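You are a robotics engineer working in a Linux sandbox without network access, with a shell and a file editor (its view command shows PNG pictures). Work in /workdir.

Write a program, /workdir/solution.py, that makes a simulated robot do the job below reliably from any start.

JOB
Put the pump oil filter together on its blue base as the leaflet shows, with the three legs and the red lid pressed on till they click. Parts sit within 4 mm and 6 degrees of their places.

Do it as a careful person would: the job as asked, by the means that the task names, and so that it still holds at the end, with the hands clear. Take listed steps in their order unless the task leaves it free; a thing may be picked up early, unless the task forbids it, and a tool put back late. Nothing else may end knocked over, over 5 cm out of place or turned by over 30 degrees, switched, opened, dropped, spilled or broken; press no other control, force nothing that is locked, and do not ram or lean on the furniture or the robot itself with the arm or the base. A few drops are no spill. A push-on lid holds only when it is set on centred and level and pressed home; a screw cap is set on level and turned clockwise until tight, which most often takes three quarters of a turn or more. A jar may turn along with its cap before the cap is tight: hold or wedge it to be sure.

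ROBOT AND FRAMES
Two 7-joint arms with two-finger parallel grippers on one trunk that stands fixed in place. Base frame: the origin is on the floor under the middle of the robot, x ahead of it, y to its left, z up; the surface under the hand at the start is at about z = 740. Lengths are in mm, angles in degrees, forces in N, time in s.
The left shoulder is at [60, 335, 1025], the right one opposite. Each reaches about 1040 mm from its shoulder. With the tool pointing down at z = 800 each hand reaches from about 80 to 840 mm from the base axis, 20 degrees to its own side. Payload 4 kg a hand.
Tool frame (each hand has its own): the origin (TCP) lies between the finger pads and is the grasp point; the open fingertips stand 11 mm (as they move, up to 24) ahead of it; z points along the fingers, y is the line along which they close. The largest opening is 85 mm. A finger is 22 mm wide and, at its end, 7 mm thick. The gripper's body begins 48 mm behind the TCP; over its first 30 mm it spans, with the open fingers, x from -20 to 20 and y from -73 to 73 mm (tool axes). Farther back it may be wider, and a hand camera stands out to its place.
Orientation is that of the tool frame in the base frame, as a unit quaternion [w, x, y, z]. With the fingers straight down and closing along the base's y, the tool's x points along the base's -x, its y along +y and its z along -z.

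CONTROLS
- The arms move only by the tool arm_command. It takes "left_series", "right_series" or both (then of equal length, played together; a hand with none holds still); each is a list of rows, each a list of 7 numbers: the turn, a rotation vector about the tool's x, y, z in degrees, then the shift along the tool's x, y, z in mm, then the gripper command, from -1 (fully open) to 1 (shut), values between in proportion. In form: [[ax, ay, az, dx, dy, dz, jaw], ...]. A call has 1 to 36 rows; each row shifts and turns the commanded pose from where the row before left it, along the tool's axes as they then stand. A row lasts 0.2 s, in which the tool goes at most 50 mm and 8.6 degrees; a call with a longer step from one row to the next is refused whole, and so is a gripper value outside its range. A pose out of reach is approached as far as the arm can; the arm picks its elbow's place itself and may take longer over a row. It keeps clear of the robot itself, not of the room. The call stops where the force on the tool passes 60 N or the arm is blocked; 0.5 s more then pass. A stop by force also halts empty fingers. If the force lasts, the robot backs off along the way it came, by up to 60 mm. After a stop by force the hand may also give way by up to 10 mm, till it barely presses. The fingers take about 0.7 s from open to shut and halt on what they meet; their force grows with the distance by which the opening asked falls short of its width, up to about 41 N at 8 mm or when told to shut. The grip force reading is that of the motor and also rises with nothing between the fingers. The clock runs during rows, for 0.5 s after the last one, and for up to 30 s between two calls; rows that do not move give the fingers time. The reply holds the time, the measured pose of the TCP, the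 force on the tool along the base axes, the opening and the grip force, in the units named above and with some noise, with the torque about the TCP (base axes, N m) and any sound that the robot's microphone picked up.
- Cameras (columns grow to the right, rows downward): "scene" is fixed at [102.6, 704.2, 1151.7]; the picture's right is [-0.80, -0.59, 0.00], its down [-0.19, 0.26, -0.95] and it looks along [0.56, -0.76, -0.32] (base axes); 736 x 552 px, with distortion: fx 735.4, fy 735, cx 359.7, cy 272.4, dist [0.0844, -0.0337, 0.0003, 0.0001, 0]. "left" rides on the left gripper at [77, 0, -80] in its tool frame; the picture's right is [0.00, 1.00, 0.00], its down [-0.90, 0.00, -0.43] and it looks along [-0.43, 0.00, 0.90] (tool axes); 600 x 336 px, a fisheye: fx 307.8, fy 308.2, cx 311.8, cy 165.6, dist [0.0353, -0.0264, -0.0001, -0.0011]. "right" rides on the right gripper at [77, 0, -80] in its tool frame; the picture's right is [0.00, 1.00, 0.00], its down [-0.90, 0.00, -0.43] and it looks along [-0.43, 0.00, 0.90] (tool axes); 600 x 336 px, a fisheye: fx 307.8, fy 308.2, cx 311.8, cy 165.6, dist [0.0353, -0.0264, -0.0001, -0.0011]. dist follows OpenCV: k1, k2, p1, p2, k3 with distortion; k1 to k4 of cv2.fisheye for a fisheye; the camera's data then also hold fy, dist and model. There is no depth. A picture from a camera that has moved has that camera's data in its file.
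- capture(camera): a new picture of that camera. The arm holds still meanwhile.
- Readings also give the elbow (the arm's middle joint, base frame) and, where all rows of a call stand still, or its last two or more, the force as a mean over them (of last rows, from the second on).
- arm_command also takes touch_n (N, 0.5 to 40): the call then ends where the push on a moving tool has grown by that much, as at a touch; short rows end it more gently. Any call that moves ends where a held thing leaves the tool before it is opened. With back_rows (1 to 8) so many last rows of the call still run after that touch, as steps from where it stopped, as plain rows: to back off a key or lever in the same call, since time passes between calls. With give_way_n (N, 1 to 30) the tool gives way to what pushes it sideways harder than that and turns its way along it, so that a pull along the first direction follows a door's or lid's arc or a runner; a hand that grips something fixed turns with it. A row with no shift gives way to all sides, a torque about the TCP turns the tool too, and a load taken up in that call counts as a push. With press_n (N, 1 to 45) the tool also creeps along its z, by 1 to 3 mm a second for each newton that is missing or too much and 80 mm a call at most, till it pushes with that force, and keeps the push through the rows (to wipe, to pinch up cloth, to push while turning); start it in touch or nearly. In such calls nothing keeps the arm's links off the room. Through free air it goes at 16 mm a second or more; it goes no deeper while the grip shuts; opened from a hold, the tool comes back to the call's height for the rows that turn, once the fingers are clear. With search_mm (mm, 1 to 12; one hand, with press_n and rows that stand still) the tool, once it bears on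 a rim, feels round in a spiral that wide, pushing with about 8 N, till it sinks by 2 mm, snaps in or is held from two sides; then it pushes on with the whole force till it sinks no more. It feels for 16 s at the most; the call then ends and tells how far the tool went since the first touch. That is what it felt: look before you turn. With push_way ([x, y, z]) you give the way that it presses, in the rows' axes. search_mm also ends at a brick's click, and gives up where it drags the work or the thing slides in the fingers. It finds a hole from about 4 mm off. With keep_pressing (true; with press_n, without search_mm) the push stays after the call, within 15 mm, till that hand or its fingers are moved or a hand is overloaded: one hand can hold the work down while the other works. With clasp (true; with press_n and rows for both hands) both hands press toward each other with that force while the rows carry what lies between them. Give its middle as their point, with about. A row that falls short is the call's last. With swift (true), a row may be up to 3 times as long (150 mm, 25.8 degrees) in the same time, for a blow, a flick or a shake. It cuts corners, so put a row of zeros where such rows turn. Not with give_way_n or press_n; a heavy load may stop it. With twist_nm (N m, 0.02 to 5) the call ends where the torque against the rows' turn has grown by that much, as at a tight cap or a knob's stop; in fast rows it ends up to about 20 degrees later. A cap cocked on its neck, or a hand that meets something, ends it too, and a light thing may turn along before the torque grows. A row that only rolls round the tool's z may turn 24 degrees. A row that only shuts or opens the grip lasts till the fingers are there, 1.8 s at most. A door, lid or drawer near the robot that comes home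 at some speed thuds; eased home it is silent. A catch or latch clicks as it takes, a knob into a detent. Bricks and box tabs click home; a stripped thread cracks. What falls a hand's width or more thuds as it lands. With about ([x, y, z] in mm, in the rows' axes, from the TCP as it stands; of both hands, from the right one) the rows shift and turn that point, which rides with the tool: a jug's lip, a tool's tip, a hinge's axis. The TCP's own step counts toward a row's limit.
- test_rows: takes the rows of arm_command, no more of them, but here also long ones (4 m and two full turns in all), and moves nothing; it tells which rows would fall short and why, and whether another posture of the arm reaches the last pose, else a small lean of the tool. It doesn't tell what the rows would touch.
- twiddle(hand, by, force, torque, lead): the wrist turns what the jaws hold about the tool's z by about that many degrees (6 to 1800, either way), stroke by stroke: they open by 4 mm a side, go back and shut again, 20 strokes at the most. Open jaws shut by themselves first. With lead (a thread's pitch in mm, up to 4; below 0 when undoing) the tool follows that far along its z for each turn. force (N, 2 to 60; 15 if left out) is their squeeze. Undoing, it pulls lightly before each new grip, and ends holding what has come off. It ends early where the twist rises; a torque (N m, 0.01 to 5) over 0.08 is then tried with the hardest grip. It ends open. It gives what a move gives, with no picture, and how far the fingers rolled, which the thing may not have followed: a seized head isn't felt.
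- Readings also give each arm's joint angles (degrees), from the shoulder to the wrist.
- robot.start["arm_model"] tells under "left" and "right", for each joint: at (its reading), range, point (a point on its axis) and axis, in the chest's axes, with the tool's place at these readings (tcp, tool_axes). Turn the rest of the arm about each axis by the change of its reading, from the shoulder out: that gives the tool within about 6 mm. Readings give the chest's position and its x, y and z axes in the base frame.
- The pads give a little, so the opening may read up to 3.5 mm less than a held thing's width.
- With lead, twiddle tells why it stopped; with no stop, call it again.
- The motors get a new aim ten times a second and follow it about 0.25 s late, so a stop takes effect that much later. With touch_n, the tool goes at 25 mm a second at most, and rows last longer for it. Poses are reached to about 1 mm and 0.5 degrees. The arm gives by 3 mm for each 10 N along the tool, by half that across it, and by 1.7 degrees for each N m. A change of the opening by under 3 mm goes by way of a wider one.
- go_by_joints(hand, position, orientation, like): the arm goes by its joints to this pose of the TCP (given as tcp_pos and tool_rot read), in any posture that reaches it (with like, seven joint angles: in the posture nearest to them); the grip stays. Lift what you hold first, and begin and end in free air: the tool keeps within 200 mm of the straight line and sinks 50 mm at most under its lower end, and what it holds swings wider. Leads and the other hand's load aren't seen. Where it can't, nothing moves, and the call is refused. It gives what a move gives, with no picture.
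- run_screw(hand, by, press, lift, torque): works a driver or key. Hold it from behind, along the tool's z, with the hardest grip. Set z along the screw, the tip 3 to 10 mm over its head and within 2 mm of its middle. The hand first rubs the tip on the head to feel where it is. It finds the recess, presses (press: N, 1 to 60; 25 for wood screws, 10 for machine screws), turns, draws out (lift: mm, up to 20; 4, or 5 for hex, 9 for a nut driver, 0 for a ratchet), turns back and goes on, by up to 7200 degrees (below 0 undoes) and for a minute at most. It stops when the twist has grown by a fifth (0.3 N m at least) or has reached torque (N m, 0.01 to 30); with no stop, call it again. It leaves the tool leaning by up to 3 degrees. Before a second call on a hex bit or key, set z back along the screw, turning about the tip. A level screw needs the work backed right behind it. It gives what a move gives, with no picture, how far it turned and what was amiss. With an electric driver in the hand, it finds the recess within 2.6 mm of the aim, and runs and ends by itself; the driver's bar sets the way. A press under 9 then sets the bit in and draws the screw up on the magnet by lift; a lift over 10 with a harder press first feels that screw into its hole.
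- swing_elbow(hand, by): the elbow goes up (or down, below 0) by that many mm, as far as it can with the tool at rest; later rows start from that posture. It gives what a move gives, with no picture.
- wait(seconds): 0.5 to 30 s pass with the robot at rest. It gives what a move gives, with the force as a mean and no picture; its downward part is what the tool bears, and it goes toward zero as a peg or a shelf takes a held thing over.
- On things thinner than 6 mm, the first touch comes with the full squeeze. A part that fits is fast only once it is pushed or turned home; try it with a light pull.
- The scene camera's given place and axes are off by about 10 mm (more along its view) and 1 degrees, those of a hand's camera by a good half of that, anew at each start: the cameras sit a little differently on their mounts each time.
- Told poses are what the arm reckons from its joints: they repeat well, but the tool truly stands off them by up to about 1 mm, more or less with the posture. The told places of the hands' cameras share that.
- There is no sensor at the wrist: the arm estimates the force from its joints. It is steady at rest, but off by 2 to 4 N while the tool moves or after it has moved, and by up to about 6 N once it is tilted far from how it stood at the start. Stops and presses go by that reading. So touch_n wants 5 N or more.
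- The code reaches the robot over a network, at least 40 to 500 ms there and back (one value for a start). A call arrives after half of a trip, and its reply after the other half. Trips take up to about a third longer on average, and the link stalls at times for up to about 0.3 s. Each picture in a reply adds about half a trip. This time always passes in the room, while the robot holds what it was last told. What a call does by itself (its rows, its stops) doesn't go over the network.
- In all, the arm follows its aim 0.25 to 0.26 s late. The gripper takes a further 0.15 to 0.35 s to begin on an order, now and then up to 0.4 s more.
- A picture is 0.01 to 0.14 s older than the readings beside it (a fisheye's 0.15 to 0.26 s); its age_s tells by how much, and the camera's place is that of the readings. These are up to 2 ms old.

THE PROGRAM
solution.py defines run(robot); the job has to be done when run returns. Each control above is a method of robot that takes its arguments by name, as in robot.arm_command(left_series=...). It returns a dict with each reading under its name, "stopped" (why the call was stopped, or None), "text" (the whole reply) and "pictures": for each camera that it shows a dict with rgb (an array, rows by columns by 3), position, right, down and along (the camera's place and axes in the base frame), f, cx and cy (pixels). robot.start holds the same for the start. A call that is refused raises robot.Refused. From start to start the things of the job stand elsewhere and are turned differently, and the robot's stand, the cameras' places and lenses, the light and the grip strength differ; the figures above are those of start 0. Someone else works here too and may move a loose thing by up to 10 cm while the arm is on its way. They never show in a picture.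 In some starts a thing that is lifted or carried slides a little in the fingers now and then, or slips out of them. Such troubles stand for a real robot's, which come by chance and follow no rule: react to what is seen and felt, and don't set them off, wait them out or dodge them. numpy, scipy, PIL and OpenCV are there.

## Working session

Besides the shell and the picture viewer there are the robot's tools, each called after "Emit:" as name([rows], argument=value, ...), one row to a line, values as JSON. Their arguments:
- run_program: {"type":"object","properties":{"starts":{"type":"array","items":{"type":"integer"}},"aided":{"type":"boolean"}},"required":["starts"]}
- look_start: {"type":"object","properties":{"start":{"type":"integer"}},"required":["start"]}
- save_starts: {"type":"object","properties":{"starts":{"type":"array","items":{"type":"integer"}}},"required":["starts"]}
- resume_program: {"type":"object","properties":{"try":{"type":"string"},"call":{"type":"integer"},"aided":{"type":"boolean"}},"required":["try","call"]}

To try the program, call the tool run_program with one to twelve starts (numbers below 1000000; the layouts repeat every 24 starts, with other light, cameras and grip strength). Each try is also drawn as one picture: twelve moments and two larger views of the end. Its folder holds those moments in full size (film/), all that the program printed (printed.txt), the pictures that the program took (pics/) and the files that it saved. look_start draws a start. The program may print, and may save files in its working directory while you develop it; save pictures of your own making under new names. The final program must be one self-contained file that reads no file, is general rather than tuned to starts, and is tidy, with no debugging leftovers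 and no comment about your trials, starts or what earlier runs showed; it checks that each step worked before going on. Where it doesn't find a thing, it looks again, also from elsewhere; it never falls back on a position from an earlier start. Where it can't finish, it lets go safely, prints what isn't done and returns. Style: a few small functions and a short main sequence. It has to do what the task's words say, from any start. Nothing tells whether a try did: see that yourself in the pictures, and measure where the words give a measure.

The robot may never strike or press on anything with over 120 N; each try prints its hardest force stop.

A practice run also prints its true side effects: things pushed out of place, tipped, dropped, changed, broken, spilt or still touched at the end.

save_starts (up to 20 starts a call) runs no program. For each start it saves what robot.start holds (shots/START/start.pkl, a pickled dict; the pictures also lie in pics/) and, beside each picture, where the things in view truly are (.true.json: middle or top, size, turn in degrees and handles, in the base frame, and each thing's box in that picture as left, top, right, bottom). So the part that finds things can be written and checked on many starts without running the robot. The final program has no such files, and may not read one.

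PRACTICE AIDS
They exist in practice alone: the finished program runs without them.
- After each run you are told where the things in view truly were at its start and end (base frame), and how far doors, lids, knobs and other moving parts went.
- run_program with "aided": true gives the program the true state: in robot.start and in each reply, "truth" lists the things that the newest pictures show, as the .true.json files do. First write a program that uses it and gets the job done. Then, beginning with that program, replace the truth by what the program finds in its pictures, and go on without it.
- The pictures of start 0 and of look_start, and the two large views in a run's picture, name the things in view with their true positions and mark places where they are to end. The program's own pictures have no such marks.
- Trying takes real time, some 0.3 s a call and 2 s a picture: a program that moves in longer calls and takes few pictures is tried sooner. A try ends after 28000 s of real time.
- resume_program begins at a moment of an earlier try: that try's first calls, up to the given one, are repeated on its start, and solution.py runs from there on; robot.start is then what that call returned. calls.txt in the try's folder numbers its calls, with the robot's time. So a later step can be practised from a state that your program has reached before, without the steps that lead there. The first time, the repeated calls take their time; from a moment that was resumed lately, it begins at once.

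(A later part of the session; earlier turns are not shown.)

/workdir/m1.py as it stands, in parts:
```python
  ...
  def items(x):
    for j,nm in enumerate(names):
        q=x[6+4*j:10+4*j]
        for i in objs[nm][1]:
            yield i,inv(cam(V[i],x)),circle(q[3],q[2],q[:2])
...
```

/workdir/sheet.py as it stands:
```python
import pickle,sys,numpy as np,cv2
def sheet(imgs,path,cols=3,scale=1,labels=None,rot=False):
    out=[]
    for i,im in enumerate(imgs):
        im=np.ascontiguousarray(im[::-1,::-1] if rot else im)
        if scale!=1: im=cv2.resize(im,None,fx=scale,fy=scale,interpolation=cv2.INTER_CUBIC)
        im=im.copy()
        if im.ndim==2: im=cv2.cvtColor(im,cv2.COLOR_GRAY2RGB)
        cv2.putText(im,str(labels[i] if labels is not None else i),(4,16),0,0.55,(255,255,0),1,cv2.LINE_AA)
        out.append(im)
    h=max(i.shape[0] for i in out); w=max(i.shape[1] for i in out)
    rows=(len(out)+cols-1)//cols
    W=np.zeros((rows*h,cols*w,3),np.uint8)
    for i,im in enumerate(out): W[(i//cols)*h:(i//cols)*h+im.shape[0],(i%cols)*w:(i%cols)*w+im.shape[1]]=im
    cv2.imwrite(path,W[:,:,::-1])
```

View /workdir/tmp/a.png

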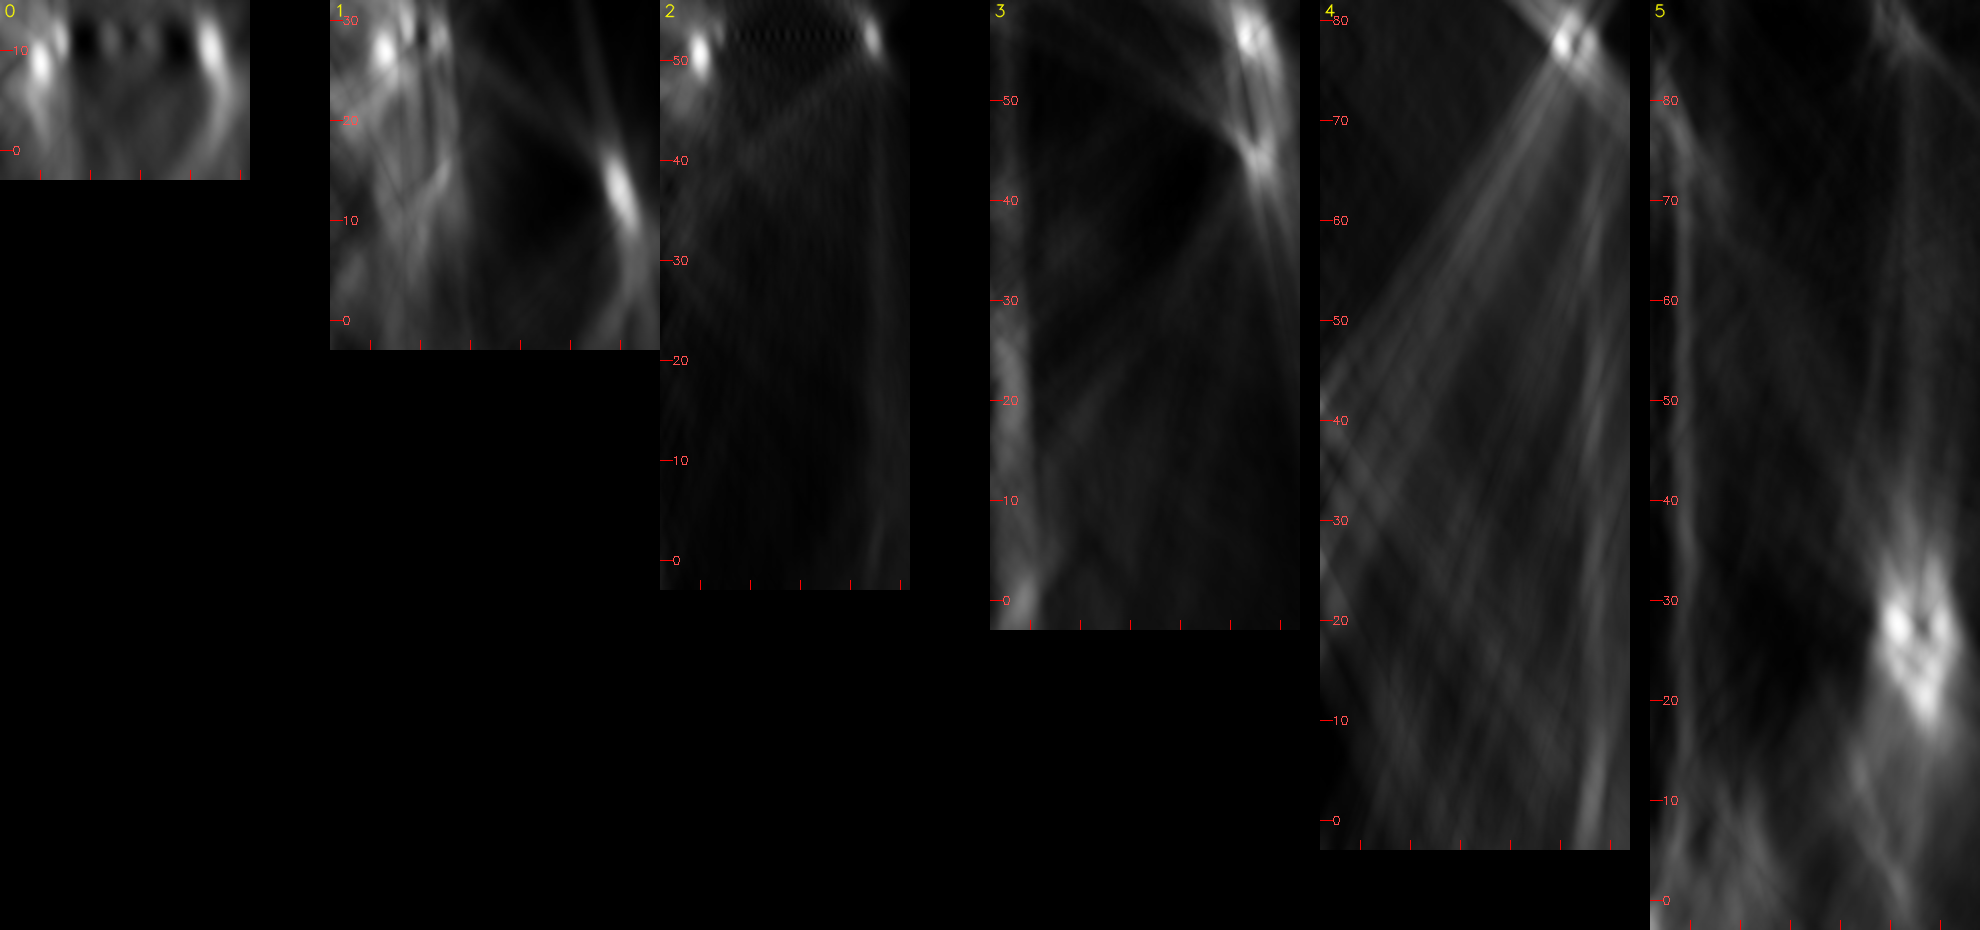

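View /workdir/tmp/b.png

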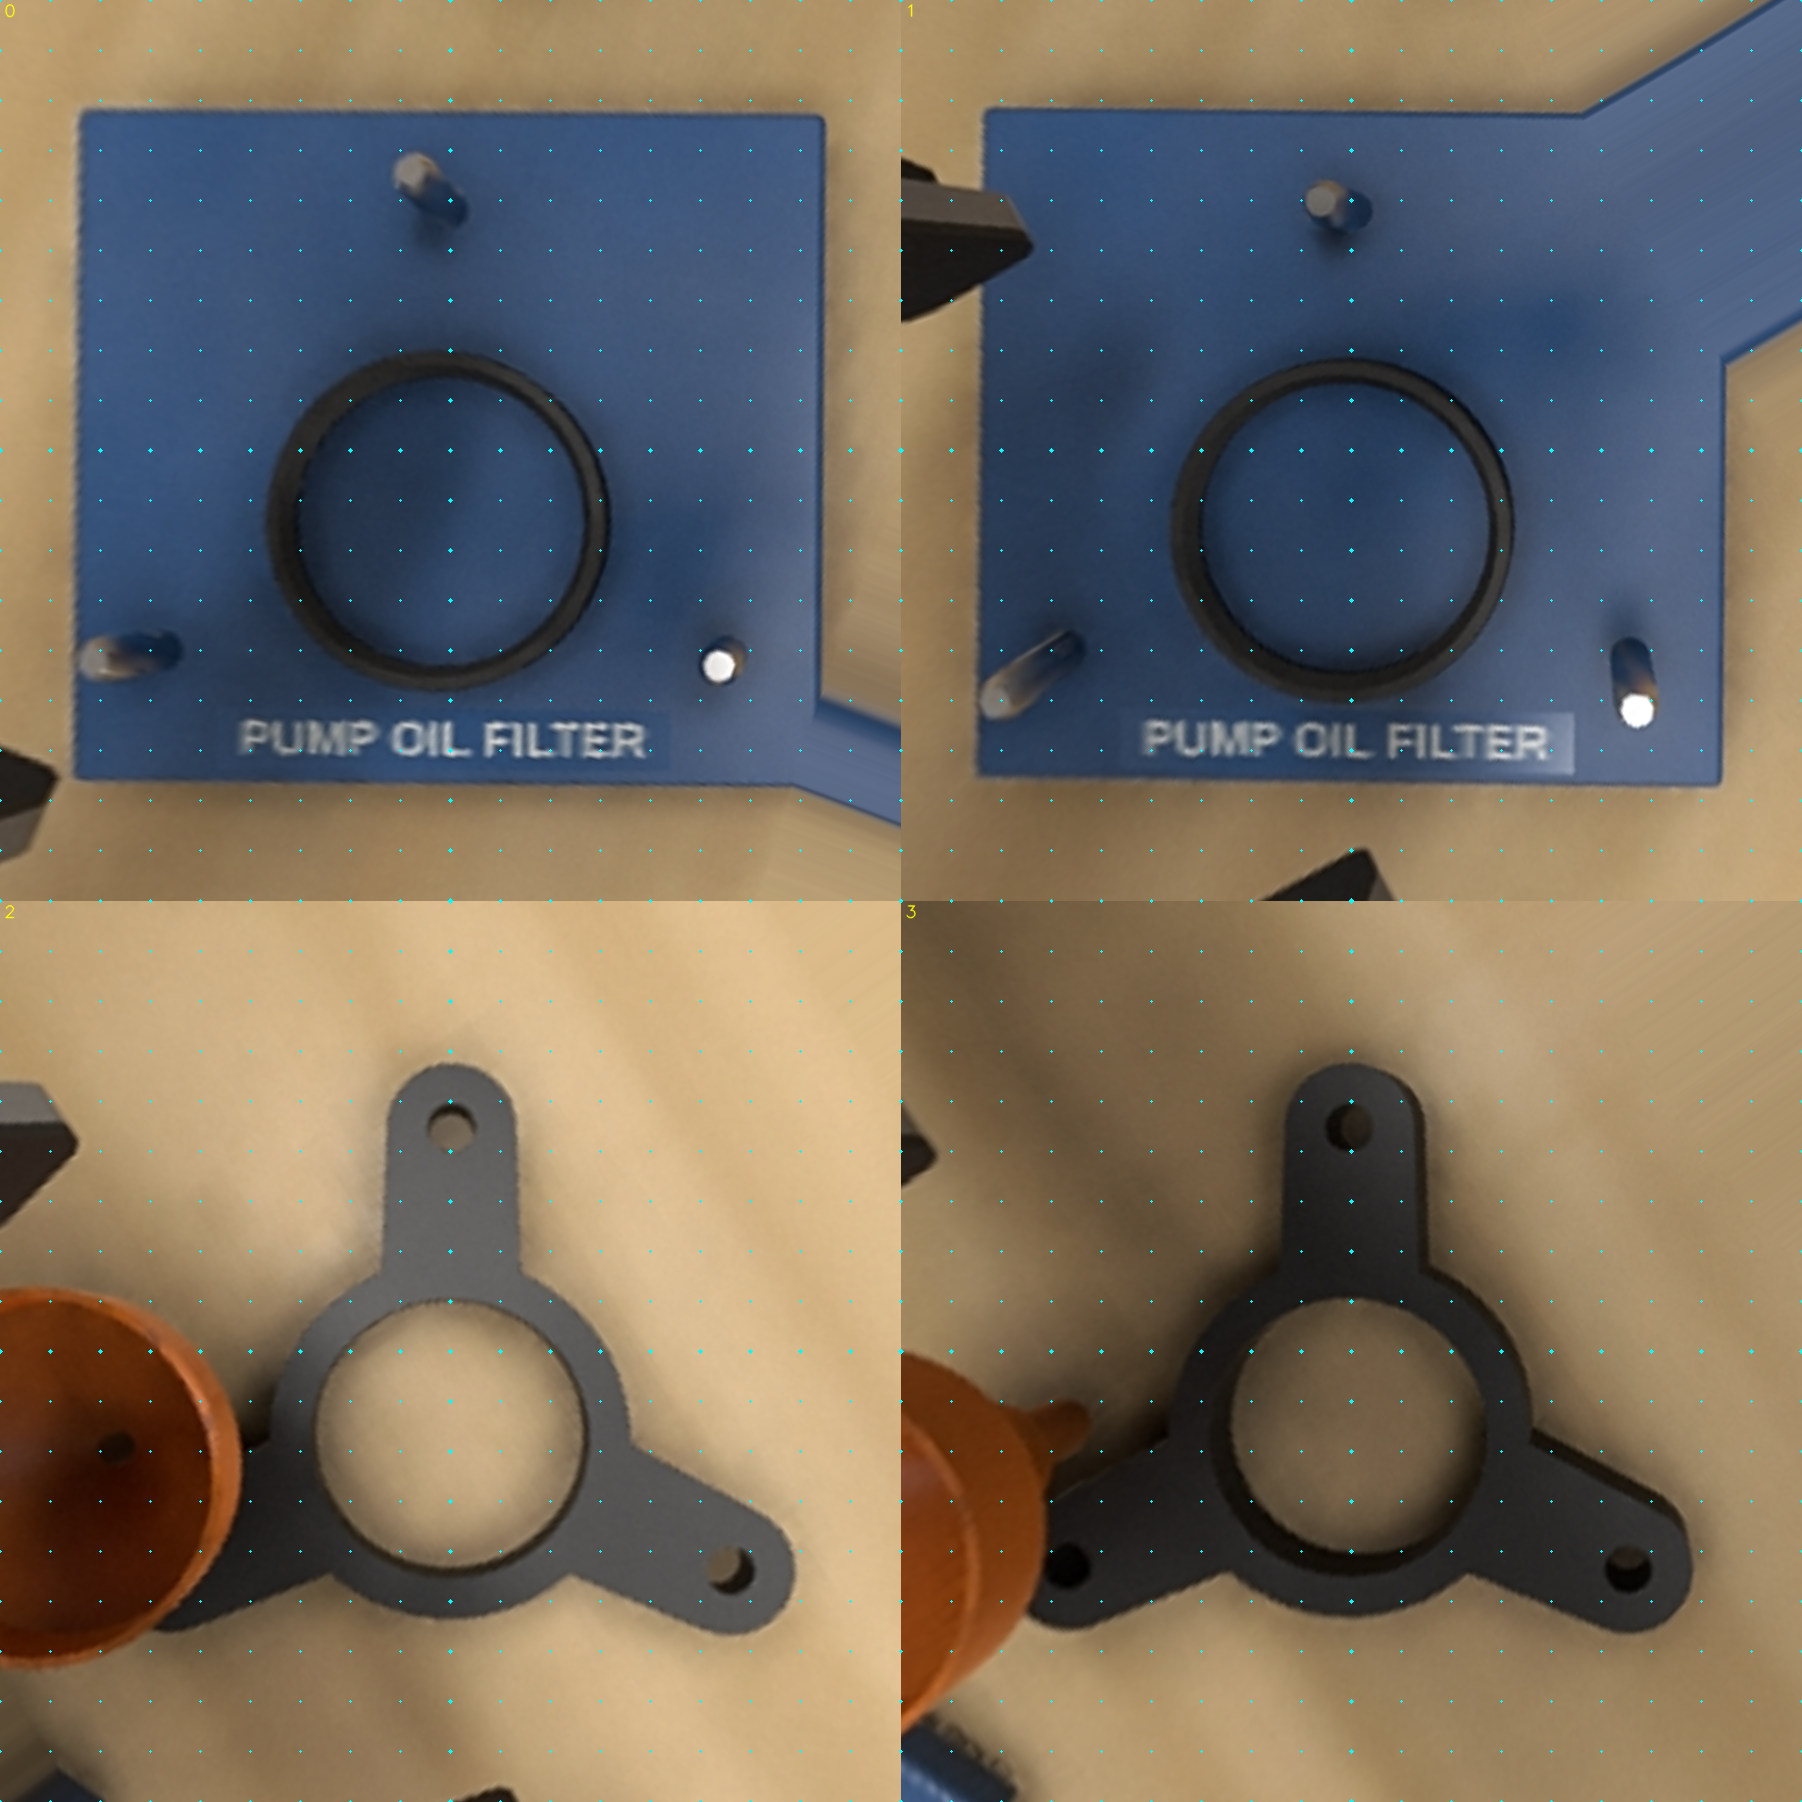

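```bash
cd /workdir; cat > exp_common.py <<'EOF'
import numpy as np, pickle, cv2
from scipy.spatial.transform import Rotation as Rot
np.set_printoptions(precision=2,suppress=True,linewidth=200)
inv=np.linalg.inv
def pose(p=(0,0,0),rv=(0,0,0)):
    T=np.eye(4);T[:3,:3]=cv2.Rodrigues(np.radians(np.array(rv,float)))[0];T[:3,3]=p;return T
def rotvec(T): return Rot.from_matrix(T[:3,:3]).as_rotvec(degrees=True)
FLIP=pose(rv=(180,0,0))
def tool(p,heading=0,pitch=0): return pose(p,(0,0,heading))@pose(rv=(0,-pitch,0))@FLIP
def split(T):
    x,y,z,w=Rot.from_matrix((T@FLIP)[:3,:3]).as_quat()
    h=(np.degrees(2*np.arctan2(z,w))+180)%360-180
    return h,rotvec(pose(rv=(0,0,-h))@T@FLIP)
def truth(r):
    d={}
    for t in r['truth']: d.setdefault(t['name'],[]).append(t)
    return d
class Arm:
    shots=[]
    def __init__(s,robot,side):
        s.r=robot;s.side=side;s.last=robot.start;s.jaw=-1;s.sign=1 if side=='left' else -1
        s.sh=np.array([60,335*s.sign,1025.])
    def get(s,k): return s.last[s.side+'_'+k]
    @property
    def T(s):
        q=s.get('tool_rot');T=pose(s.get('tcp_pos'));T[:3,:3]=Rot.from_quat([*q[1:],q[0]]).as_matrix();return T
    def az(s,p): return np.degrees(np.arctan2(p[1]-s.sh[1],p[0]-s.sh[0]))
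    def rows(s,goals,step=40):
        A=s.T;h0,s0=split(A);g=s.az(A[:3,3])-s.sign*s.get('joint angles')[6];h0+=360*round((g-h0)/360)
        out=[]
        for B in goals:
            h1,s1=split(B);h1+=360*round((s.az(B[:3,3])-h1)/360);p0=A[:3,3].copy();p1=B[:3,3]
            n=int(max(1,np.ceil(np.linalg.norm(p1-p0)/step),np.ceil(np.hypot(h1-h0,np.linalg.norm(s1-s0))/7.5)))
            for t in np.arange(1,n+1)/n:
                N=pose(p0+t*(p1-p0),(0,0,h0+t*(h1-h0)))@pose(rv=s0+t*(s1-s0))@FLIP
                D=inv(A)@N;out.append([*map(float,rotvec(D)),*map(float,D[:3,3]),s.jaw]);A=N
            h0,s0=h1,s1
        return out
    def send(s,rows,**k):
        for i in range(0,len(rows),36):
            s.last=s.r.arm_command(**{s.side+'_series':rows[i:i+36]},**k)
            if s.last['stopped']: break
    def log(s,tag,B=None):
        e='' if B is None else f'err {s.T[:3,3]-B[:3,3]} {rotvec(inv(B)@s.T)}'
        extra={k:v for k,v in s.last.items() if not k.startswith(('left_','right_','chest','truth','text','pictures','clock','arm_model')) and v}
        print(f"{s.last['clock']:6.1f} {s.side[0]} {tag} {s.T[:3,3]} {e} F{s.get('ft_force')} gap {s.get('finger_gap')} g{s.get('gripper_force')} j7 {s.get('joint angles')[6]} {extra or ''}")
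    def move(s,*goals,step=40,still=0,tag='',**k):
        s.send(s.rows(goals,step)+[[0]*6+[s.jaw]]*still,**k);s.log(tag,goals[-1])
    def grip(s,gap):
        s.jaw=float(np.clip(1-2*gap/85,-1,1));s.send([[0]*6+[s.jaw]]);s.log(f'grip {gap}')
    def snap(s,tag='',cam=None):
        r=s.r.capture(camera=cam or s.side)
        Arm.shots.append(dict(tag=tag,hand=s.side,pic=r['pictures'][cam or s.side],last={k:v for k,v in s.last.items() if k!='pictures'},truth=r.get('truth')))
        return r
def save(): pickle.dump(Arm.shots,open('shots.pkl','wb'))
EOF
cat exp_common.py > solution.py; cat >> solution.py <<'EOF'
def run(robot):
    L,R=Arm(robot,'left'),Arm(robot,'right')
    L.move(tool((450,450,1050),0,0)); R.move(tool((450,-300,1050),0,0))
    R.move(tool((520,-250,1050),0,25),still=2);R.snap('over');R.snap('scene','scene')
    T=tool((400,-330,860),0,0)
    R.move(T)
    for i in range(3): R.send([[0]*6+[-1]]*2);R.log('still',T)
    for i in range(4): R.move(T,tag='again')
    for d in (1,.5,-.5,-1,-2,.3,.3,.3):
        R.send([[0,0,0,d,0,0,-1]]);R.log(f'dx {d}',T)
    print(R.last['text'])
    for gap in (85,60,44,28,16,0):
        R.grip(gap);R.move(tool((400,-330,785),0,0),still=2);R.snap(f'gap{gap}')
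        R.move(tool((400,-330,745),0,0),touch_n=6,step=2,tag='touch');R.move(tool((400,-330,800),0,0))
    print(R.last['text'])
    R.grip(44)
    R.move(tool((400,-330,800),0,20));R.move(tool((400,-330,745),0,20),touch_n=6,step=2,tag='touch');R.move(tool((400,-330,900),0,20));
    R.grip(85)
    r=robot.test_rows(right_series=[[0,0,0,600,0,0,-1]]);print(r)
    r=robot.test_rows(right_series=[[0,0,0,60,0,0,-1],[0,0,170,0,0,0,-1],[0,0,100,0,0,0,-1]]);print(r)
    r=robot.test_rows(right_series=[[0,0,0,60,0,0,-1]]);print(r)
    # the left camera looks at the right hand
    L.move(tool((560,120,1000),-80,60),still=2)
    for hd,gap in ((0,85),(-90,85),(90,85),(90,44),(90,16),(0,16)):
        R.grip(gap);R.move(tool((560,-110,880),hd,0),still=2);L.send([[0]*6+[-1]]);L.snap('hand')
    R.move(tool((450,-300,1050),0,0))
    L.move(tool((600,235,1000),0,25),still=2);L.snap('over')
    for p,hd,pt in [((690,235,930),0,25),((690,200,920),-30,25),((690,260,920),40,30),((660,235,900),0,55),((680,135,850),0,25)]:
        L.move(tool(p,hd,pt),still=2);L.snap('rack')
    L.move(tool((600,235,1000),0,25))
    save()
EOF
```

```text
(no output)
```

Emit:
run_program(starts=[1], aided=true)

```text
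start 1: the program ran to its end; ended at 158 s after 98 calls; force stops 0; side effects: none; picture: runs/005_start1/film.png
truly, at the start (base frame, mm): filter base middle [629.0, -27.0, 753.0], turned -68.0 degrees; catch beaker middle [415.0, 213.0, 779.0], turned 2.0 degrees; cup bracket middle [559.0, 163.0, 744.0], turned 8.0 degrees; filter cup middle [661.0, -250.0, 783.0], turned 178.0 degrees; brass strainer middle [733.0, -348.0, 745.0], turned -47.0 degrees; paper cartridge middle [587.0, -162.0, 766.0], turned 3.0 degrees; spreader disc middle [487.0, -201.0, 745.0], turned -75.0 degrees; oil funnel middle [625.0, 349.0, 768.0], turned -149.0 degrees; stand leg middle [731.0, 280.0, 813.0], turned 90.0 degrees; stand leg middle [731.0, 235.0, 813.0], turned 90.0 degrees; stand leg middle [731.0, 190.0, 813.0], turned 90.0 degrees; filter lid middle [463.0, -73.0, 754.0], turned 95.0 degrees
truly, at the end (base frame, mm): filter base middle [629.0, -27.0, 753.0], turned -68.0 degrees; catch beaker middle [415.0, 213.0, 779.0], turned 2.0 degrees; cup bracket middle [559.0, 163.0, 744.0], turned 8.0 degrees; filter cup middle [661.0, -250.0, 783.0], turned 178.0 degrees; brass strainer middle [733.0, -348.0, 745.0], turned -47.0 degrees; paper cartridge middle [587.0, -162.0, 766.0], turned 3.0 degrees; spreader disc middle [487.0, -201.0, 745.0], turned -75.0 degrees; oil funnel middle [625.0, 349.0, 768.0], turned -149.0 degrees; stand leg middle [731.0, 280.0, 813.0], turned 90.0 degrees; stand leg middle [731.0, 235.0, 813.0], turned 90.0 degrees; stand leg middle [731.0, 190.0, 813.0], turned 90.0 degrees; filter lid middle [463.0, -73.0, 754.0], turned 95.0 degrees; tall rotor middle [576.0, -450.0, 752.0], turned -90.0 degrees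; tall stator middle [526.0, -550.0, 752.0], turned -90.0 degrees; short rotor middle [676.0, -450.0, 748.0], turned -90.0 degrees; filter leaflet middle [887.0, -31.0, 873.0], turned -92.0 degrees
4.7 g0.1 j7 175.3 {'right hand out of reach, approached as far as the arm can': 'row 1 (row 1: joint 6, 7 at its end (1 is at the shoulder); short by 0.0 mm and 7.0 degrees)', "right joints allow a turn about the tool's z of": [350.0, 0.0]}
 125.8 r grip 16 [ 560.5 -110.9  880. ]  F[-0.2, -0.7, -1.5] gap 15.9 g0.1 j7 175.3 {"right joints allow a turn about the tool's z of": [350.0, 0.0]}
 126.8 r  [ 560.5 -110.9  880. ] err [ 0.5 -0.9  0. ] [-0.08 -0.08 21.76] F[-0.6, -0.7, -1.9] gap 15.9 g0.2 j7 175.3 {'right hand out of reach, approached as far as the arm can': 'row 1 (row 1: joint 6, 7 at its end (1 is at the shoulder); short by 0.0 mm and 7.0 degrees)', "right joints allow a turn about the tool's z of": [350.0, 0.0]}
 129.3 r grip 16 [ 560.5 -110.9  880. ]  F[-1.1, -0.5, -1.1] gap 15.9 g0.1 j7 175.3 {"right joints allow a turn about the tool's z of": [350.0, 0.0]}
 132.6 r  [ 560.  -109.8  880.6] err [0.  0.2 0.6] [ 0.   -0.34 -0.  ] F[-1.7, -1.5, 0.1] gap 15.9 g0.1 j7 110.3 {"right joints allow a turn about the tool's z of": [320.0, -60.0]}
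 136.4 r  [ 448.9 -300.4 1049.7] err [-1.1 -0.4 -0.3] [0.11 0.34 0.11] F[-1.6, -0.1, -1.3] gap 15.9 g0.1 j7 121.8 {"right joints allow a turn about the tool's z of": [340.0, -60.0]}
 140.4 l  [ 600.6  234.9 1000.6] err [ 0.6 -0.1  0.6] [0.26 0.18 0.41] F[-1.5, 2.5, 1.4] gap 85.2 g0.1 j7 4.5 {"left joints allow a turn about the tool's z of": [240.0, -220.0]}
 142.8 l  [690.1 235.2 929. ] err [ 0.1  0.2 -1. ] [-0.2  -0.04 -0.16] F[-1.1, 1.5, 1.6] gap 85.2 g0.1 j7 10.8 {"left joints allow a turn about the tool's z of": [230.0, -210.0]}
 145.4 l  [689.9 199.5 921.4] err [-0.1 -0.5  1.4] [ 0.21 -0.07  0.08] F[-1.6, 3.7, -0.1] gap 85.2 g0.0 j7 43.3 {"left joints allow a turn about the tool's z of": [200.0, -240.0]}
 149.2 l  [690.1 259.8 919.4] err [ 0.1 -0.2 -0.6] [ 0.01 -0.16 -0.06] F[0.9, 2.3, 1.5] gap 85.2 g0.1 j7 -34.8 {"left joints allow a turn about the tool's z of": [260.0, -160.0]}
 152.4 l  [659.8 235.5 899.6] err [-0.2  0.5 -0.4] [-0.15  0.03  0.05] F[-1.8, 0.4, 1.9] gap 85.2 g0.1 j7 -12.2 {"left joints allow a turn about the tool's z of": [340.0, -300.0]}
 155.1 l  [680.1 134.7 850.3] err [ 0.1 -0.3  0.3] [ 0.05 -0.18 -0.22] F[-1.4, 2.5, -0.3] gap 85.2 g0.0 j7 -13.2 {"left joints allow a turn about the tool's z of": [240.0, -200.0]}
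 157.5 l  [599.9 235.5 999.6] err [-0.1  0.5 -0.4] [-0.22 -0.04 -0.05] F[-0.1, 2.2, 0.3] gap 85.2 g0.0 j7 -6.3 {"left joints allow a turn about the tool's z of": [240.0, -220.0]}
```

```bash
cd /workdir; cut -c1-330 runs/005_start1/printed.txt | sed "s/{\"[a-z]* joints allow.*//" ; python3 -c "
from sheet import *
S=pickle.load(open('runs/005_start1/shots.pkl','rb'))
sheet([cv2.resize(s['pic']['rgb'],(600,336)) for s in S],'tmp/a.png',labels=[f\"{i} {s['tag']}\" for i,s in enumerate(S)])
"
```

```text
   5.7 l  [ 448.9  449.9 1049. ] err [-1.1 -0.1 -1. ] [-0.34 -0.23 -0.23] F[-0.8, 2.8, 1.0] gap 85.2 g0.0 j7 17.9 
  11.3 r  [ 450.5 -299.6 1049. ] err [ 0.5  0.4 -1. ] [ 0.34 -0.11  0.11] F[-1.3, 1.4, 0.6] gap 85.2 g0.1 j7 -6.6 
  13.3 r  [ 519.6 -249.9 1050.3] err [-0.4  0.1  0.3] [-0.34  0.07 -0.07] F[0.3, -0.6, -1.0] gap 85.2 g0.1 j7 -21.0 
  16.4 r  [ 399.6 -330.8  859.6] err [-0.4 -0.8 -0.4] [ 0.    0.   -0.11] F[-0.2, 1.2, -1.2] gap 85.2 g0.0 j7 -5.2 
  17.6 r still [ 400.1 -330.6  860.1] err [ 0.1 -0.6  0.1] [ 0.    0.11 -0.11] F[-0.8, 0.0, -1.1] gap 85.2 g0.0 j7 -5.3 
  19.1 r still [ 400.1 -330.6  860. ] err [ 0.1 -0.6  0. ] [ 0.    0.11 -0.11] F[-1.0, 0.1, -1.1] gap 85.2 g0.1 j7 -5.3 
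  20.3 r still [ 400.1 -330.5  860. ] err [ 0.1 -0.5  0. ] [ 0.    0.11 -0.11] F[-0.7, 0.6, -1.0] gap 85.2 g0.0 j7 -5.3 
  21.3 r again [ 400.7 -329.8  860.4] err [0.7 0.2 0.4] [ 0.    0.11 -0.11] F[-1.3, -0.8, -0.5] gap 85.2 g0.0 j7 -5.4 
  22.3 r again [ 400.  -330.8  858.8] err [ 0.  -0.8 -1.2] [ 0.    0.11 -0.11] F[0.1, 1.8, -2.6] gap 85.2 g0.1 j7 -5.3 
  23.4 r again [ 399.9 -329.   860.2] err [-0.1  1.   0.2] [ 0.    0.11 -0.23] F[-0.5, -0.7, -0.2] gap 85.2 g0.1 j7 -5.5 
  24.4 r again [ 399.8 -330.8  860.2] err [-0.2 -0.8  0.2] [ 0.11 -0.23  0.23] F[-2.5, -0.4, -2.3] gap 85.2 g0.0 j7 -5.2 
  25.4 r dx 1 [ 401.1 -330.3  860. ] err [ 1.1 -0.3  0. ] [ 0.11 -0.23  0.11] F[-1.3, -0.4, -0.8] gap 85.2 g0.1 j7 -5.3 
  26.5 r dx 0.5 [ 401.  -330.3  860.1] err [ 1.  -0.3  0.1] [ 0.11 -0.23  0.23] F[-0.2, -0.6, -1.3] gap 85.2 g0.1 j7 -5.3 
  27.4 r dx -0.5 [ 401.  -330.3  860.1] err [ 1.  -0.3  0.1] [ 0.11 -0.23  0.23] F[0.1, -0.8, -1.1] gap 85.2 g0.1 j7 -5.3 
  28.5 r dx -1 [ 399.9 -330.6  860.2] err [-0.1 -0.6  0.2] [ 0.11 -0.23  0.23] F[0.4, -1.3, -0.6] gap 85.2 g0.0 j7 -5.2 
  29.6 r dx -2 [ 398.  -330.8  860. ] err [-2.  -0.8  0. ] [ 0.11 -0.23  0.11] F[-0.7, -2.3, 0.8] gap 85.2 g0.1 j7 -5.2 
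  30.6 r dx 0.3 [ 398.1 -330.8  860.1] err [-1.9 -0.8  0.1] [ 0.11 -0.23  0.23] F[-0.3, -1.9, 0.9] gap 85.2 g0.0 j7 -5.2 
  31.7 r dx 0.3 [ 398.5 -330.1  860. ] err [-1.5 -0.1  0. ] [ 0.11 -0.23  0.11] F[-0.6, -2.3, -0.8] gap 85.2 g0.1 j7 -5.3 
  32.7 r dx 0.3 [ 398.5 -330.2  859.9] err [-1.5 -0.2 -0.1] [ 0.11 -0.23  0.23] F[-0.8, -2.8, -1.1] gap 85.2 g0.0 j7 -5.3 
clock: 32.7
left_tcp_pos: [449.1, 449.6, 1049.1]
left_tool_rot: [0.002, 1.0, 0.0, -0.002]
left_ft_force: [-1.7, 1.0, 0.3]
left_ft_torque: [-0.21, -0.34, 0.16]
left_finger_gap: 85.2
left_gripper_force: 0.1
left_joint angles: [-15.5, 14.1, 2.4, 89.6, -0.7, 76.6, 18.0]
left_elbow: [158.0, 363.1, 1433.0]
right_tcp_pos: [398.5, -330.2, 859.9]
right_tool_rot: [-0.001, 1.0, -0.002, -0.002]
right_ft_force: [-0.8, -2.8, -1.1]
right_ft_torque: [0.42, -0.19, -0.34]
right_finger_gap: 85.2
right_gripper_force: 0.0
right_joint angles: [-7.6, 21.1, -9.3, 121.6, 5.2, 37.9, -5.3]
right_elbow: [208.0, -354.9, 1418.1]
right joints allow a turn about the tool's z of: [250.0, -250.0]
chest position: [-0.2, 0.1, 1024.8]
chest axes: [[1.0, 0.0, 0.0], [0.0, 1.0, 0.0], [0.0, 0.0, 1.0]]
  33.8 r grip 85 [ 398.5 -330.2  859.9]  F[-0.9, -2.9, -1.2] gap 85.2 g0.1 j7 -5.3 
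  35.4 r  [ 400.3 -330.1  785.6] err [ 0.3 -0.1  0.6] [-0.11 -0.    0.11] F[-1.2, -1.4, -0.5] gap 85.2 g0.1 j7 -10.0 
  41.0 r touch [ 399.6 -330.6  750.8] err [-0.4 -0.6  5.8] [ 0.   -0.    0.11] F[-2.0, -1.5, 2.2] gap 85.2 g0.9 j7 -10.9 {'stopped': "stopped in row 21 (right hand): the force on the tool changed by as much as was asked; the commanded pose now lies on the row's line, as far along as the tool got", "right joints allow a turn abou
  42.2 r  [ 400.4 -329.1  800.5] err [0.4 0.9 0.5] [ 0.11 -0.11 -0.46] F[0.0, -0.8, -2.4] gap 85.2 g0.1 j7 -8.8 
  43.9 r grip 60 [ 400.4 -329.2  800.2]  F[0.0, -0.3, -1.0] gap 60.3 g0.0 j7 -8.7 
  45.3 r  [ 400.2 -329.9  784.6] err [ 0.2  0.1 -0.4] [-0.11  0.11  0.23] F[-2.6, -1.5, -1.7] gap 60.3 g0.0 j7 -10.0 
  49.7 r touch [ 400.1 -330.7  759. ] err [ 0.1 -0.7 14. ] [-0.11  0.11  0.23] F[1.8, -1.8, -1.6] gap 60.3 g0.1 j7 -10.6 {'stopped': "stopped in row 16 (right hand): the force on the tool changed by as much as was asked; the commanded pose now lies on the row's line, as far along as the tool got", "right joints allow a turn abou
  51.0 r  [ 400.  -329.2  800.5] err [0.  0.8 0.5] [ 0.11 -0.11 -0.34] F[-0.4, 0.9, -2.3] gap 60.3 g0.1 j7 -8.7 
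  52.4 r grip 44 [ 399.9 -329.6  800.2]  F[-0.7, 0.3, -0.4] gap 44.4 g0.0 j7 -8.6 
  53.9 r  [ 400.5 -330.2  784.5] err [ 0.5 -0.2 -0.5] [ 0.11 -0.23  0.23] F[1.2, -1.2, -0.3] gap 44.4 g0.1 j7 -9.5 
  58.1 r touch [ 400.4 -330.6  762. ] err [ 0.4 -0.6 17. ] [-0.11  0.23  0.23] F[-1.5, -0.1, 0.5] gap 44.4 g0.1 j7 -10.4 {'stopped': "stopped in row 14 (right hand): the force on the tool changed by as much as was asked; the commanded pose now lies on the row's line, as far along as the tool got", "right joints allow a turn abou
  59.2 r  [ 399.9 -329.6  800.9] err [-0.1  0.4  0.9] [ 0.11 -0.11 -0.46] F[-0.8, -0.6, -0.8] gap 44.4 g0.1 j7 -8.4 
  60.7 r grip 28 [ 400.1 -329.9  800.5]  F[-1.1, -0.5, -1.0] gap 27.9 g0.1 j7 -8.4 
  62.1 r  [ 399.3 -329.8  784.3] err [-0.7  0.2 -0.7] [-0.11  0.23  0.23] F[-0.9, 0.8, -0.1] gap 27.9 g0.1 j7 -9.8 
  65.9 r touch [ 400.2 -330.3  763.8] err [ 0.2 -0.3 18.8] [-0.11  0.23  0.23] F[-0.8, -0.6, -0.1] gap 28.5 g0.1 j7 -10.2 {'stopped': "stopped in row 12 (right hand): the force on the tool changed by as much as was asked; the commanded pose now lies on the row's line, as far along as the tool got", "right joints allow a turn abo
  67.0 r  [ 399.2 -329.7  800.1] err [-0.8  0.3  0.1] [ 0.11 -0.11  0.23] F[-2.4, 0.7, 0.6] gap 27.9 g0.1 j7 -8.8 
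  68.4 r grip 16 [ 399.4 -329.7  800. ]  F[-1.4, 0.4, -0.9] gap 15.9 g0.1 j7 -8.4 
  69.8 r  [ 400.3 -330.1  784.8] err [ 0.3 -0.1 -0.2] [ 0.11 -0.23  0.23] F[-1.4, 1.3, 1.3] gap 15.9 g0.0 j7 -9.2 
  73.7 r touch [ 400.2 -329.8  764.5] err [ 0.2  0.2 19.5] [-0.11  0.23  0.23] F[0.4, -0.8, 2.0] gap 15.9 g0.1 j7 -10.1 {'stopped': "stopped in row 13 (right hand): the force on the tool changed by as much as was asked; the commanded pose now lies on the row's line, as far along as the tool got", "right joints allow a turn about
  74.7 r  [ 399.8 -330.1  800.1] err [-0.2 -0.1  0.1] [ 0.11  0.   -0.34] F[-1.1, -1.5, -0.4] gap 15.9 g0.2 j7 -8.2 
  76.3 r grip 0 [ 400.  -330.3  799.8]  F[-0.4, -1.8, -0.2] gap 0.0 g32.1 j7 -8.1 
  77.8 r  [ 400.2 -329.6  784.4] err [ 0.2  0.4 -0.6] [ 0.11 -0.11  0.23] F[-0.6, -0.6, -1.4] gap 0.0 g32.2 j7 -9.0 
  81.7 r touch [ 400.6 -330.1  764. ] err [ 0.6 -0.1 19. ] [-0.11  0.34  0.11] F[-0.6, 0.5, 0.7] gap 0.0 g31.9 j7 -9.9 {'stopped': "stopped in row 13 (right hand): the force on the tool changed by as much as was asked; the commanded pose now lies on the row's line, as far along as the tool got", "right joints allow a turn about 
  82.7 r  [ 399.5 -330.   800.5] err [-0.5  0.   0.5] [ 0.11 -0.    0.11] F[0.3, 0.2, 0.2] gap 0.0 g32.5 j7 -8.4 
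clock: 82.7
left_tcp_pos: [449.0, 449.6, 1049.1]
left_tool_rot: [0.002, 1.0, 0.0, -0.002]
left_ft_force: [0.5, 1.6, 1.0]
left_ft_torque: [-0.3, 0.1, 0.12]
left_finger_gap: 85.2
left_gripper_force: 0.1
left_joint angles: [-15.5, 14.1, 2.4, 89.6, -0.7, 76.6, 18.0]
left_elbow: [158.0, 363.1, 1433.0]
right_tcp_pos: [399.5, -330.0, 800.5]
right_tool_rot: [-0.001, 1.0, -0.001, 0.0]
right_ft_force: [0.3, 0.2, 0.2]
right_ft_torque: [0.18, 0.16, -0.2]
right_finger_gap: 0.0
right_gripper_force: 32.5
right_joint angles: [-6.2, 29.3, -7.8, 125.2, 8.5, 26.0, -8.4]
right_elbow: [263.0, -357.9, 1391.9]
right joints allow a turn about the tool's z of: [240.0, -240.0]
chest position: [-0.2, 0.1, 1024.8]
chest axes: [[1.0, 0.0, 0.0], [0.0, 1.0, 0.0], [0.0, 0.0, 1.0]]
  84.3 r grip 44 [ 399.8 -329.8  800.1]  F[0.1, 0.4, -1.5] gap 44.4 g0.0 j7 -8.4 
  85.9 r  [ 400.2 -330.5  800.1] err [ 0.2 -0.5  0.1] [-0.17 -0.3  -0.38] F[1.0, -2.1, -3.3] gap 44.4 g0.1 j7 -11.1 
  91.0 r touch [ 400.1 -330.3  764.5] err [ 0.1 -0.3 19.5] [ 0.04 -0.08 -0.23] F[-0.4, -2.0, -1.5] gap 44.4 g0.2 j7 78.2 {'stopped': "stopped in row 21 (right hand): the force on the tool changed by as much as was asked; the commanded pose now lies on the row's line, as far along as the tool got", "right joints allow a turn abou
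  92.7 r  [ 398.5 -329.4  899.9] err [-1.5  0.6 -0.1] [0.09 0.28 0.13] F[0.0, -0.5, -2.3] gap 44.4 g0.0 j7 94.9 
  94.8 r grip 85 [ 398.9 -329.9  900.1]  F[-0.8, -0.7, -2.5] gap 84.9 g0.2 j7 95.1 
{'stopped': None, 'text': 'right hand would fall short: row 1 (row 1: joint 7 at its end (1 is at the shoulder); short by 144.0 mm and 0.0 degrees; no clear posture reaches the last pose from here)', 'right hand would fall short': 'row 1 (row 1: joint 7 at its end (1 is at the shoulder); short by 144.0 mm and 0.0 degrees; no cle
{'stopped': None, 'text': 'every row is in reach', 'every row is in reach': '', 'truth': [{'name': 'filter base', 'centre': [629.0, -27.0, 753.0], 'size': [150.0, 135.0, 27.0], 'yaw': -68.0, 'tilt': 0, 'foot_top_z': [740.0, 767.0]}, {'name': 'catch beaker', 'centre': [415.0, 213.0, 779.0], 'size': [55.0, 55.0, 78.0], 'yaw': 2.0,
{'stopped': None, 'text': 'every row is in reach', 'every row is in reach': '', 'truth': [{'name': 'filter base', 'centre': [629.0, -27.0, 753.0], 'size': [150.0, 135.0, 27.0], 'yaw': -68.0, 'tilt': 0, 'foot_top_z': [740.0, 767.0]}, {'name': 'catch beaker', 'centre': [415.0, 213.0, 779.0], 'size': [55.0, 55.0, 78.0], 'yaw': 2.0,
 100.1 l  [558.9 119.4 999.3] err [-1.1 -0.6 -0.7] [-0.08  0.04  0.02] F[-1.5, 2.8, 0.3] gap 85.2 g0.1 j7 121.1 
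 101.2 r grip 85 [ 398.9 -329.9  900.1]  F[1.7, -1.9, -0.2] gap 84.9 g0.1 j7 95.1 
 103.8 r  [ 559.7 -110.7  879.2] err [-0.3 -0.7 -0.8] [ 0.11 -0.    0.23] F[0.6, -0.7, -0.7] gap 84.9 g0.1 j7 112.6 
 106.3 r grip 85 [ 559.7 -110.9  879.3]  F[0.5, -1.3, -1.1] gap 84.9 g0.1 j7 112.6 
 110.0 r  [ 561.  -109.9  881.2] err [1.  0.1 1.2] [-0.24 -0.08 -0.08] F[0.1, -1.1, -2.5] gap 84.9 g0.1 j7 28.1 
 112.6 r grip 85 [ 561.  -109.9  881.1]  F[-1.0, -0.8, -2.8] gap 84.9 g0.1 j7 28.1 
 118.2 r  [ 560.5 -110.9  879.6] err [ 0.5 -0.9 -0.4] [ 0.08 -0.08 21.76] F[-0.5, -1.8, -1.3] gap 84.9 g0.0 j7 175.4 {'right hand out of reach, approached as far as the arm can': 'row 22 (row 22: joint 6, 7 at its end (1 is at the shoulder); short by 1.0 mm and 7.0 degrees)', "right joints allow a turn about the tool's z of": [3
 121.5 r grip 44 [ 560.5 -110.9  880. ]  F[0.4, -1.6, -1.8] gap 44.7 g0.2 j7 175.3 
 122.6 r  [ 560.5 -110.9  880. ] err [ 0.5 -0.9  0. ] [-0.08 -0.08 21.76] F[0.2, -1.8, -1.9] gap 44.7 g0.1 j7 175.3 {'right hand out of reach, approached as far as the arm can': 'row 1 (row 1: joint 6, 7 at its end (1 is at the shoulder); short by 0.0 mm and 7.0 degrees)', "right joints allow a turn about the tool's z of": [350.
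 125.8 r grip 16 [ 560.5 -110.9  880. ]  F[-0.2, -0.7, -1.5] gap 15.9 g0.1 j7 175.3 
 126.8 r  [ 560.5 -110.9  880. ] err [ 0.5 -0.9  0. ] [-0.08 -0.08 21.76] F[-0.6, -0.7, -1.9] gap 15.9 g0.2 j7 175.3 {'right hand out of reach, approached as far as the arm can': 'row 1 (row 1: joint 6, 7 at its end (1 is at the shoulder); short by 0.0 mm and 7.0 degrees)', "right joints allow a turn about the tool's z of": [350
 129.3 r grip 16 [ 560.5 -110.9  880. ]  F[-1.1, -0.5, -1.1] gap 15.9 g0.1 j7 175.3 
 132.6 r  [ 560.  -109.8  880.6] err [0.  0.2 0.6] [ 0.   -0.34 -0.  ] F[-1.7, -1.5, 0.1] gap 15.9 g0.1 j7 110.3 
 136.4 r  [ 448.9 -300.4 1049.7] err [-1.1 -0.4 -0.3] [0.11 0.34 0.11] F[-1.6, -0.1, -1.3] gap 15.9 g0.1 j7 121.8 
 140.4 l  [ 600.6  234.9 1000.6] err [ 0.6 -0.1  0.6] [0.26 0.18 0.41] F[-1.5, 2.5, 1.4] gap 85.2 g0.1 j7 4.5 
 142.8 l  [690.1 235.2 929. ] err [ 0.1  0.2 -1. ] [-0.2  -0.04 -0.16] F[-1.1, 1.5, 1.6] gap 85.2 g0.1 j7 10.8 
 145.4 l  [689.9 199.5 921.4] err [-0.1 -0.5  1.4] [ 0.21 -0.07  0.08] F[-1.6, 3.7, -0.1] gap 85.2 g0.0 j7 43.3 
 149.2 l  [690.1 259.8 919.4] err [ 0.1 -0.2 -0.6] [ 0.01 -0.16 -0.06] F[0.9, 2.3, 1.5] gap 85.2 g0.1 j7 -34.8 
 152.4 l  [659.8 235.5 899.6] err [-0.2  0.5 -0.4] [-0.15  0.03  0.05] F[-1.8, 0.4, 1.9] gap 85.2 g0.1 j7 -12.2 
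 155.1 l  [680.1 134.7 850.3] err [ 0.1 -0.3  0.3] [ 0.05 -0.18 -0.22] F[-1.4, 2.5, -0.3] gap 85.2 g0.0 j7 -13.2 
 157.5 l  [599.9 235.5 999.6] err [-0.1  0.5 -0.4] [-0.22 -0.04 -0.05] F[-0.1, 2.2, 0.3] gap 85.2 g0.0 j7 -6.3 
```

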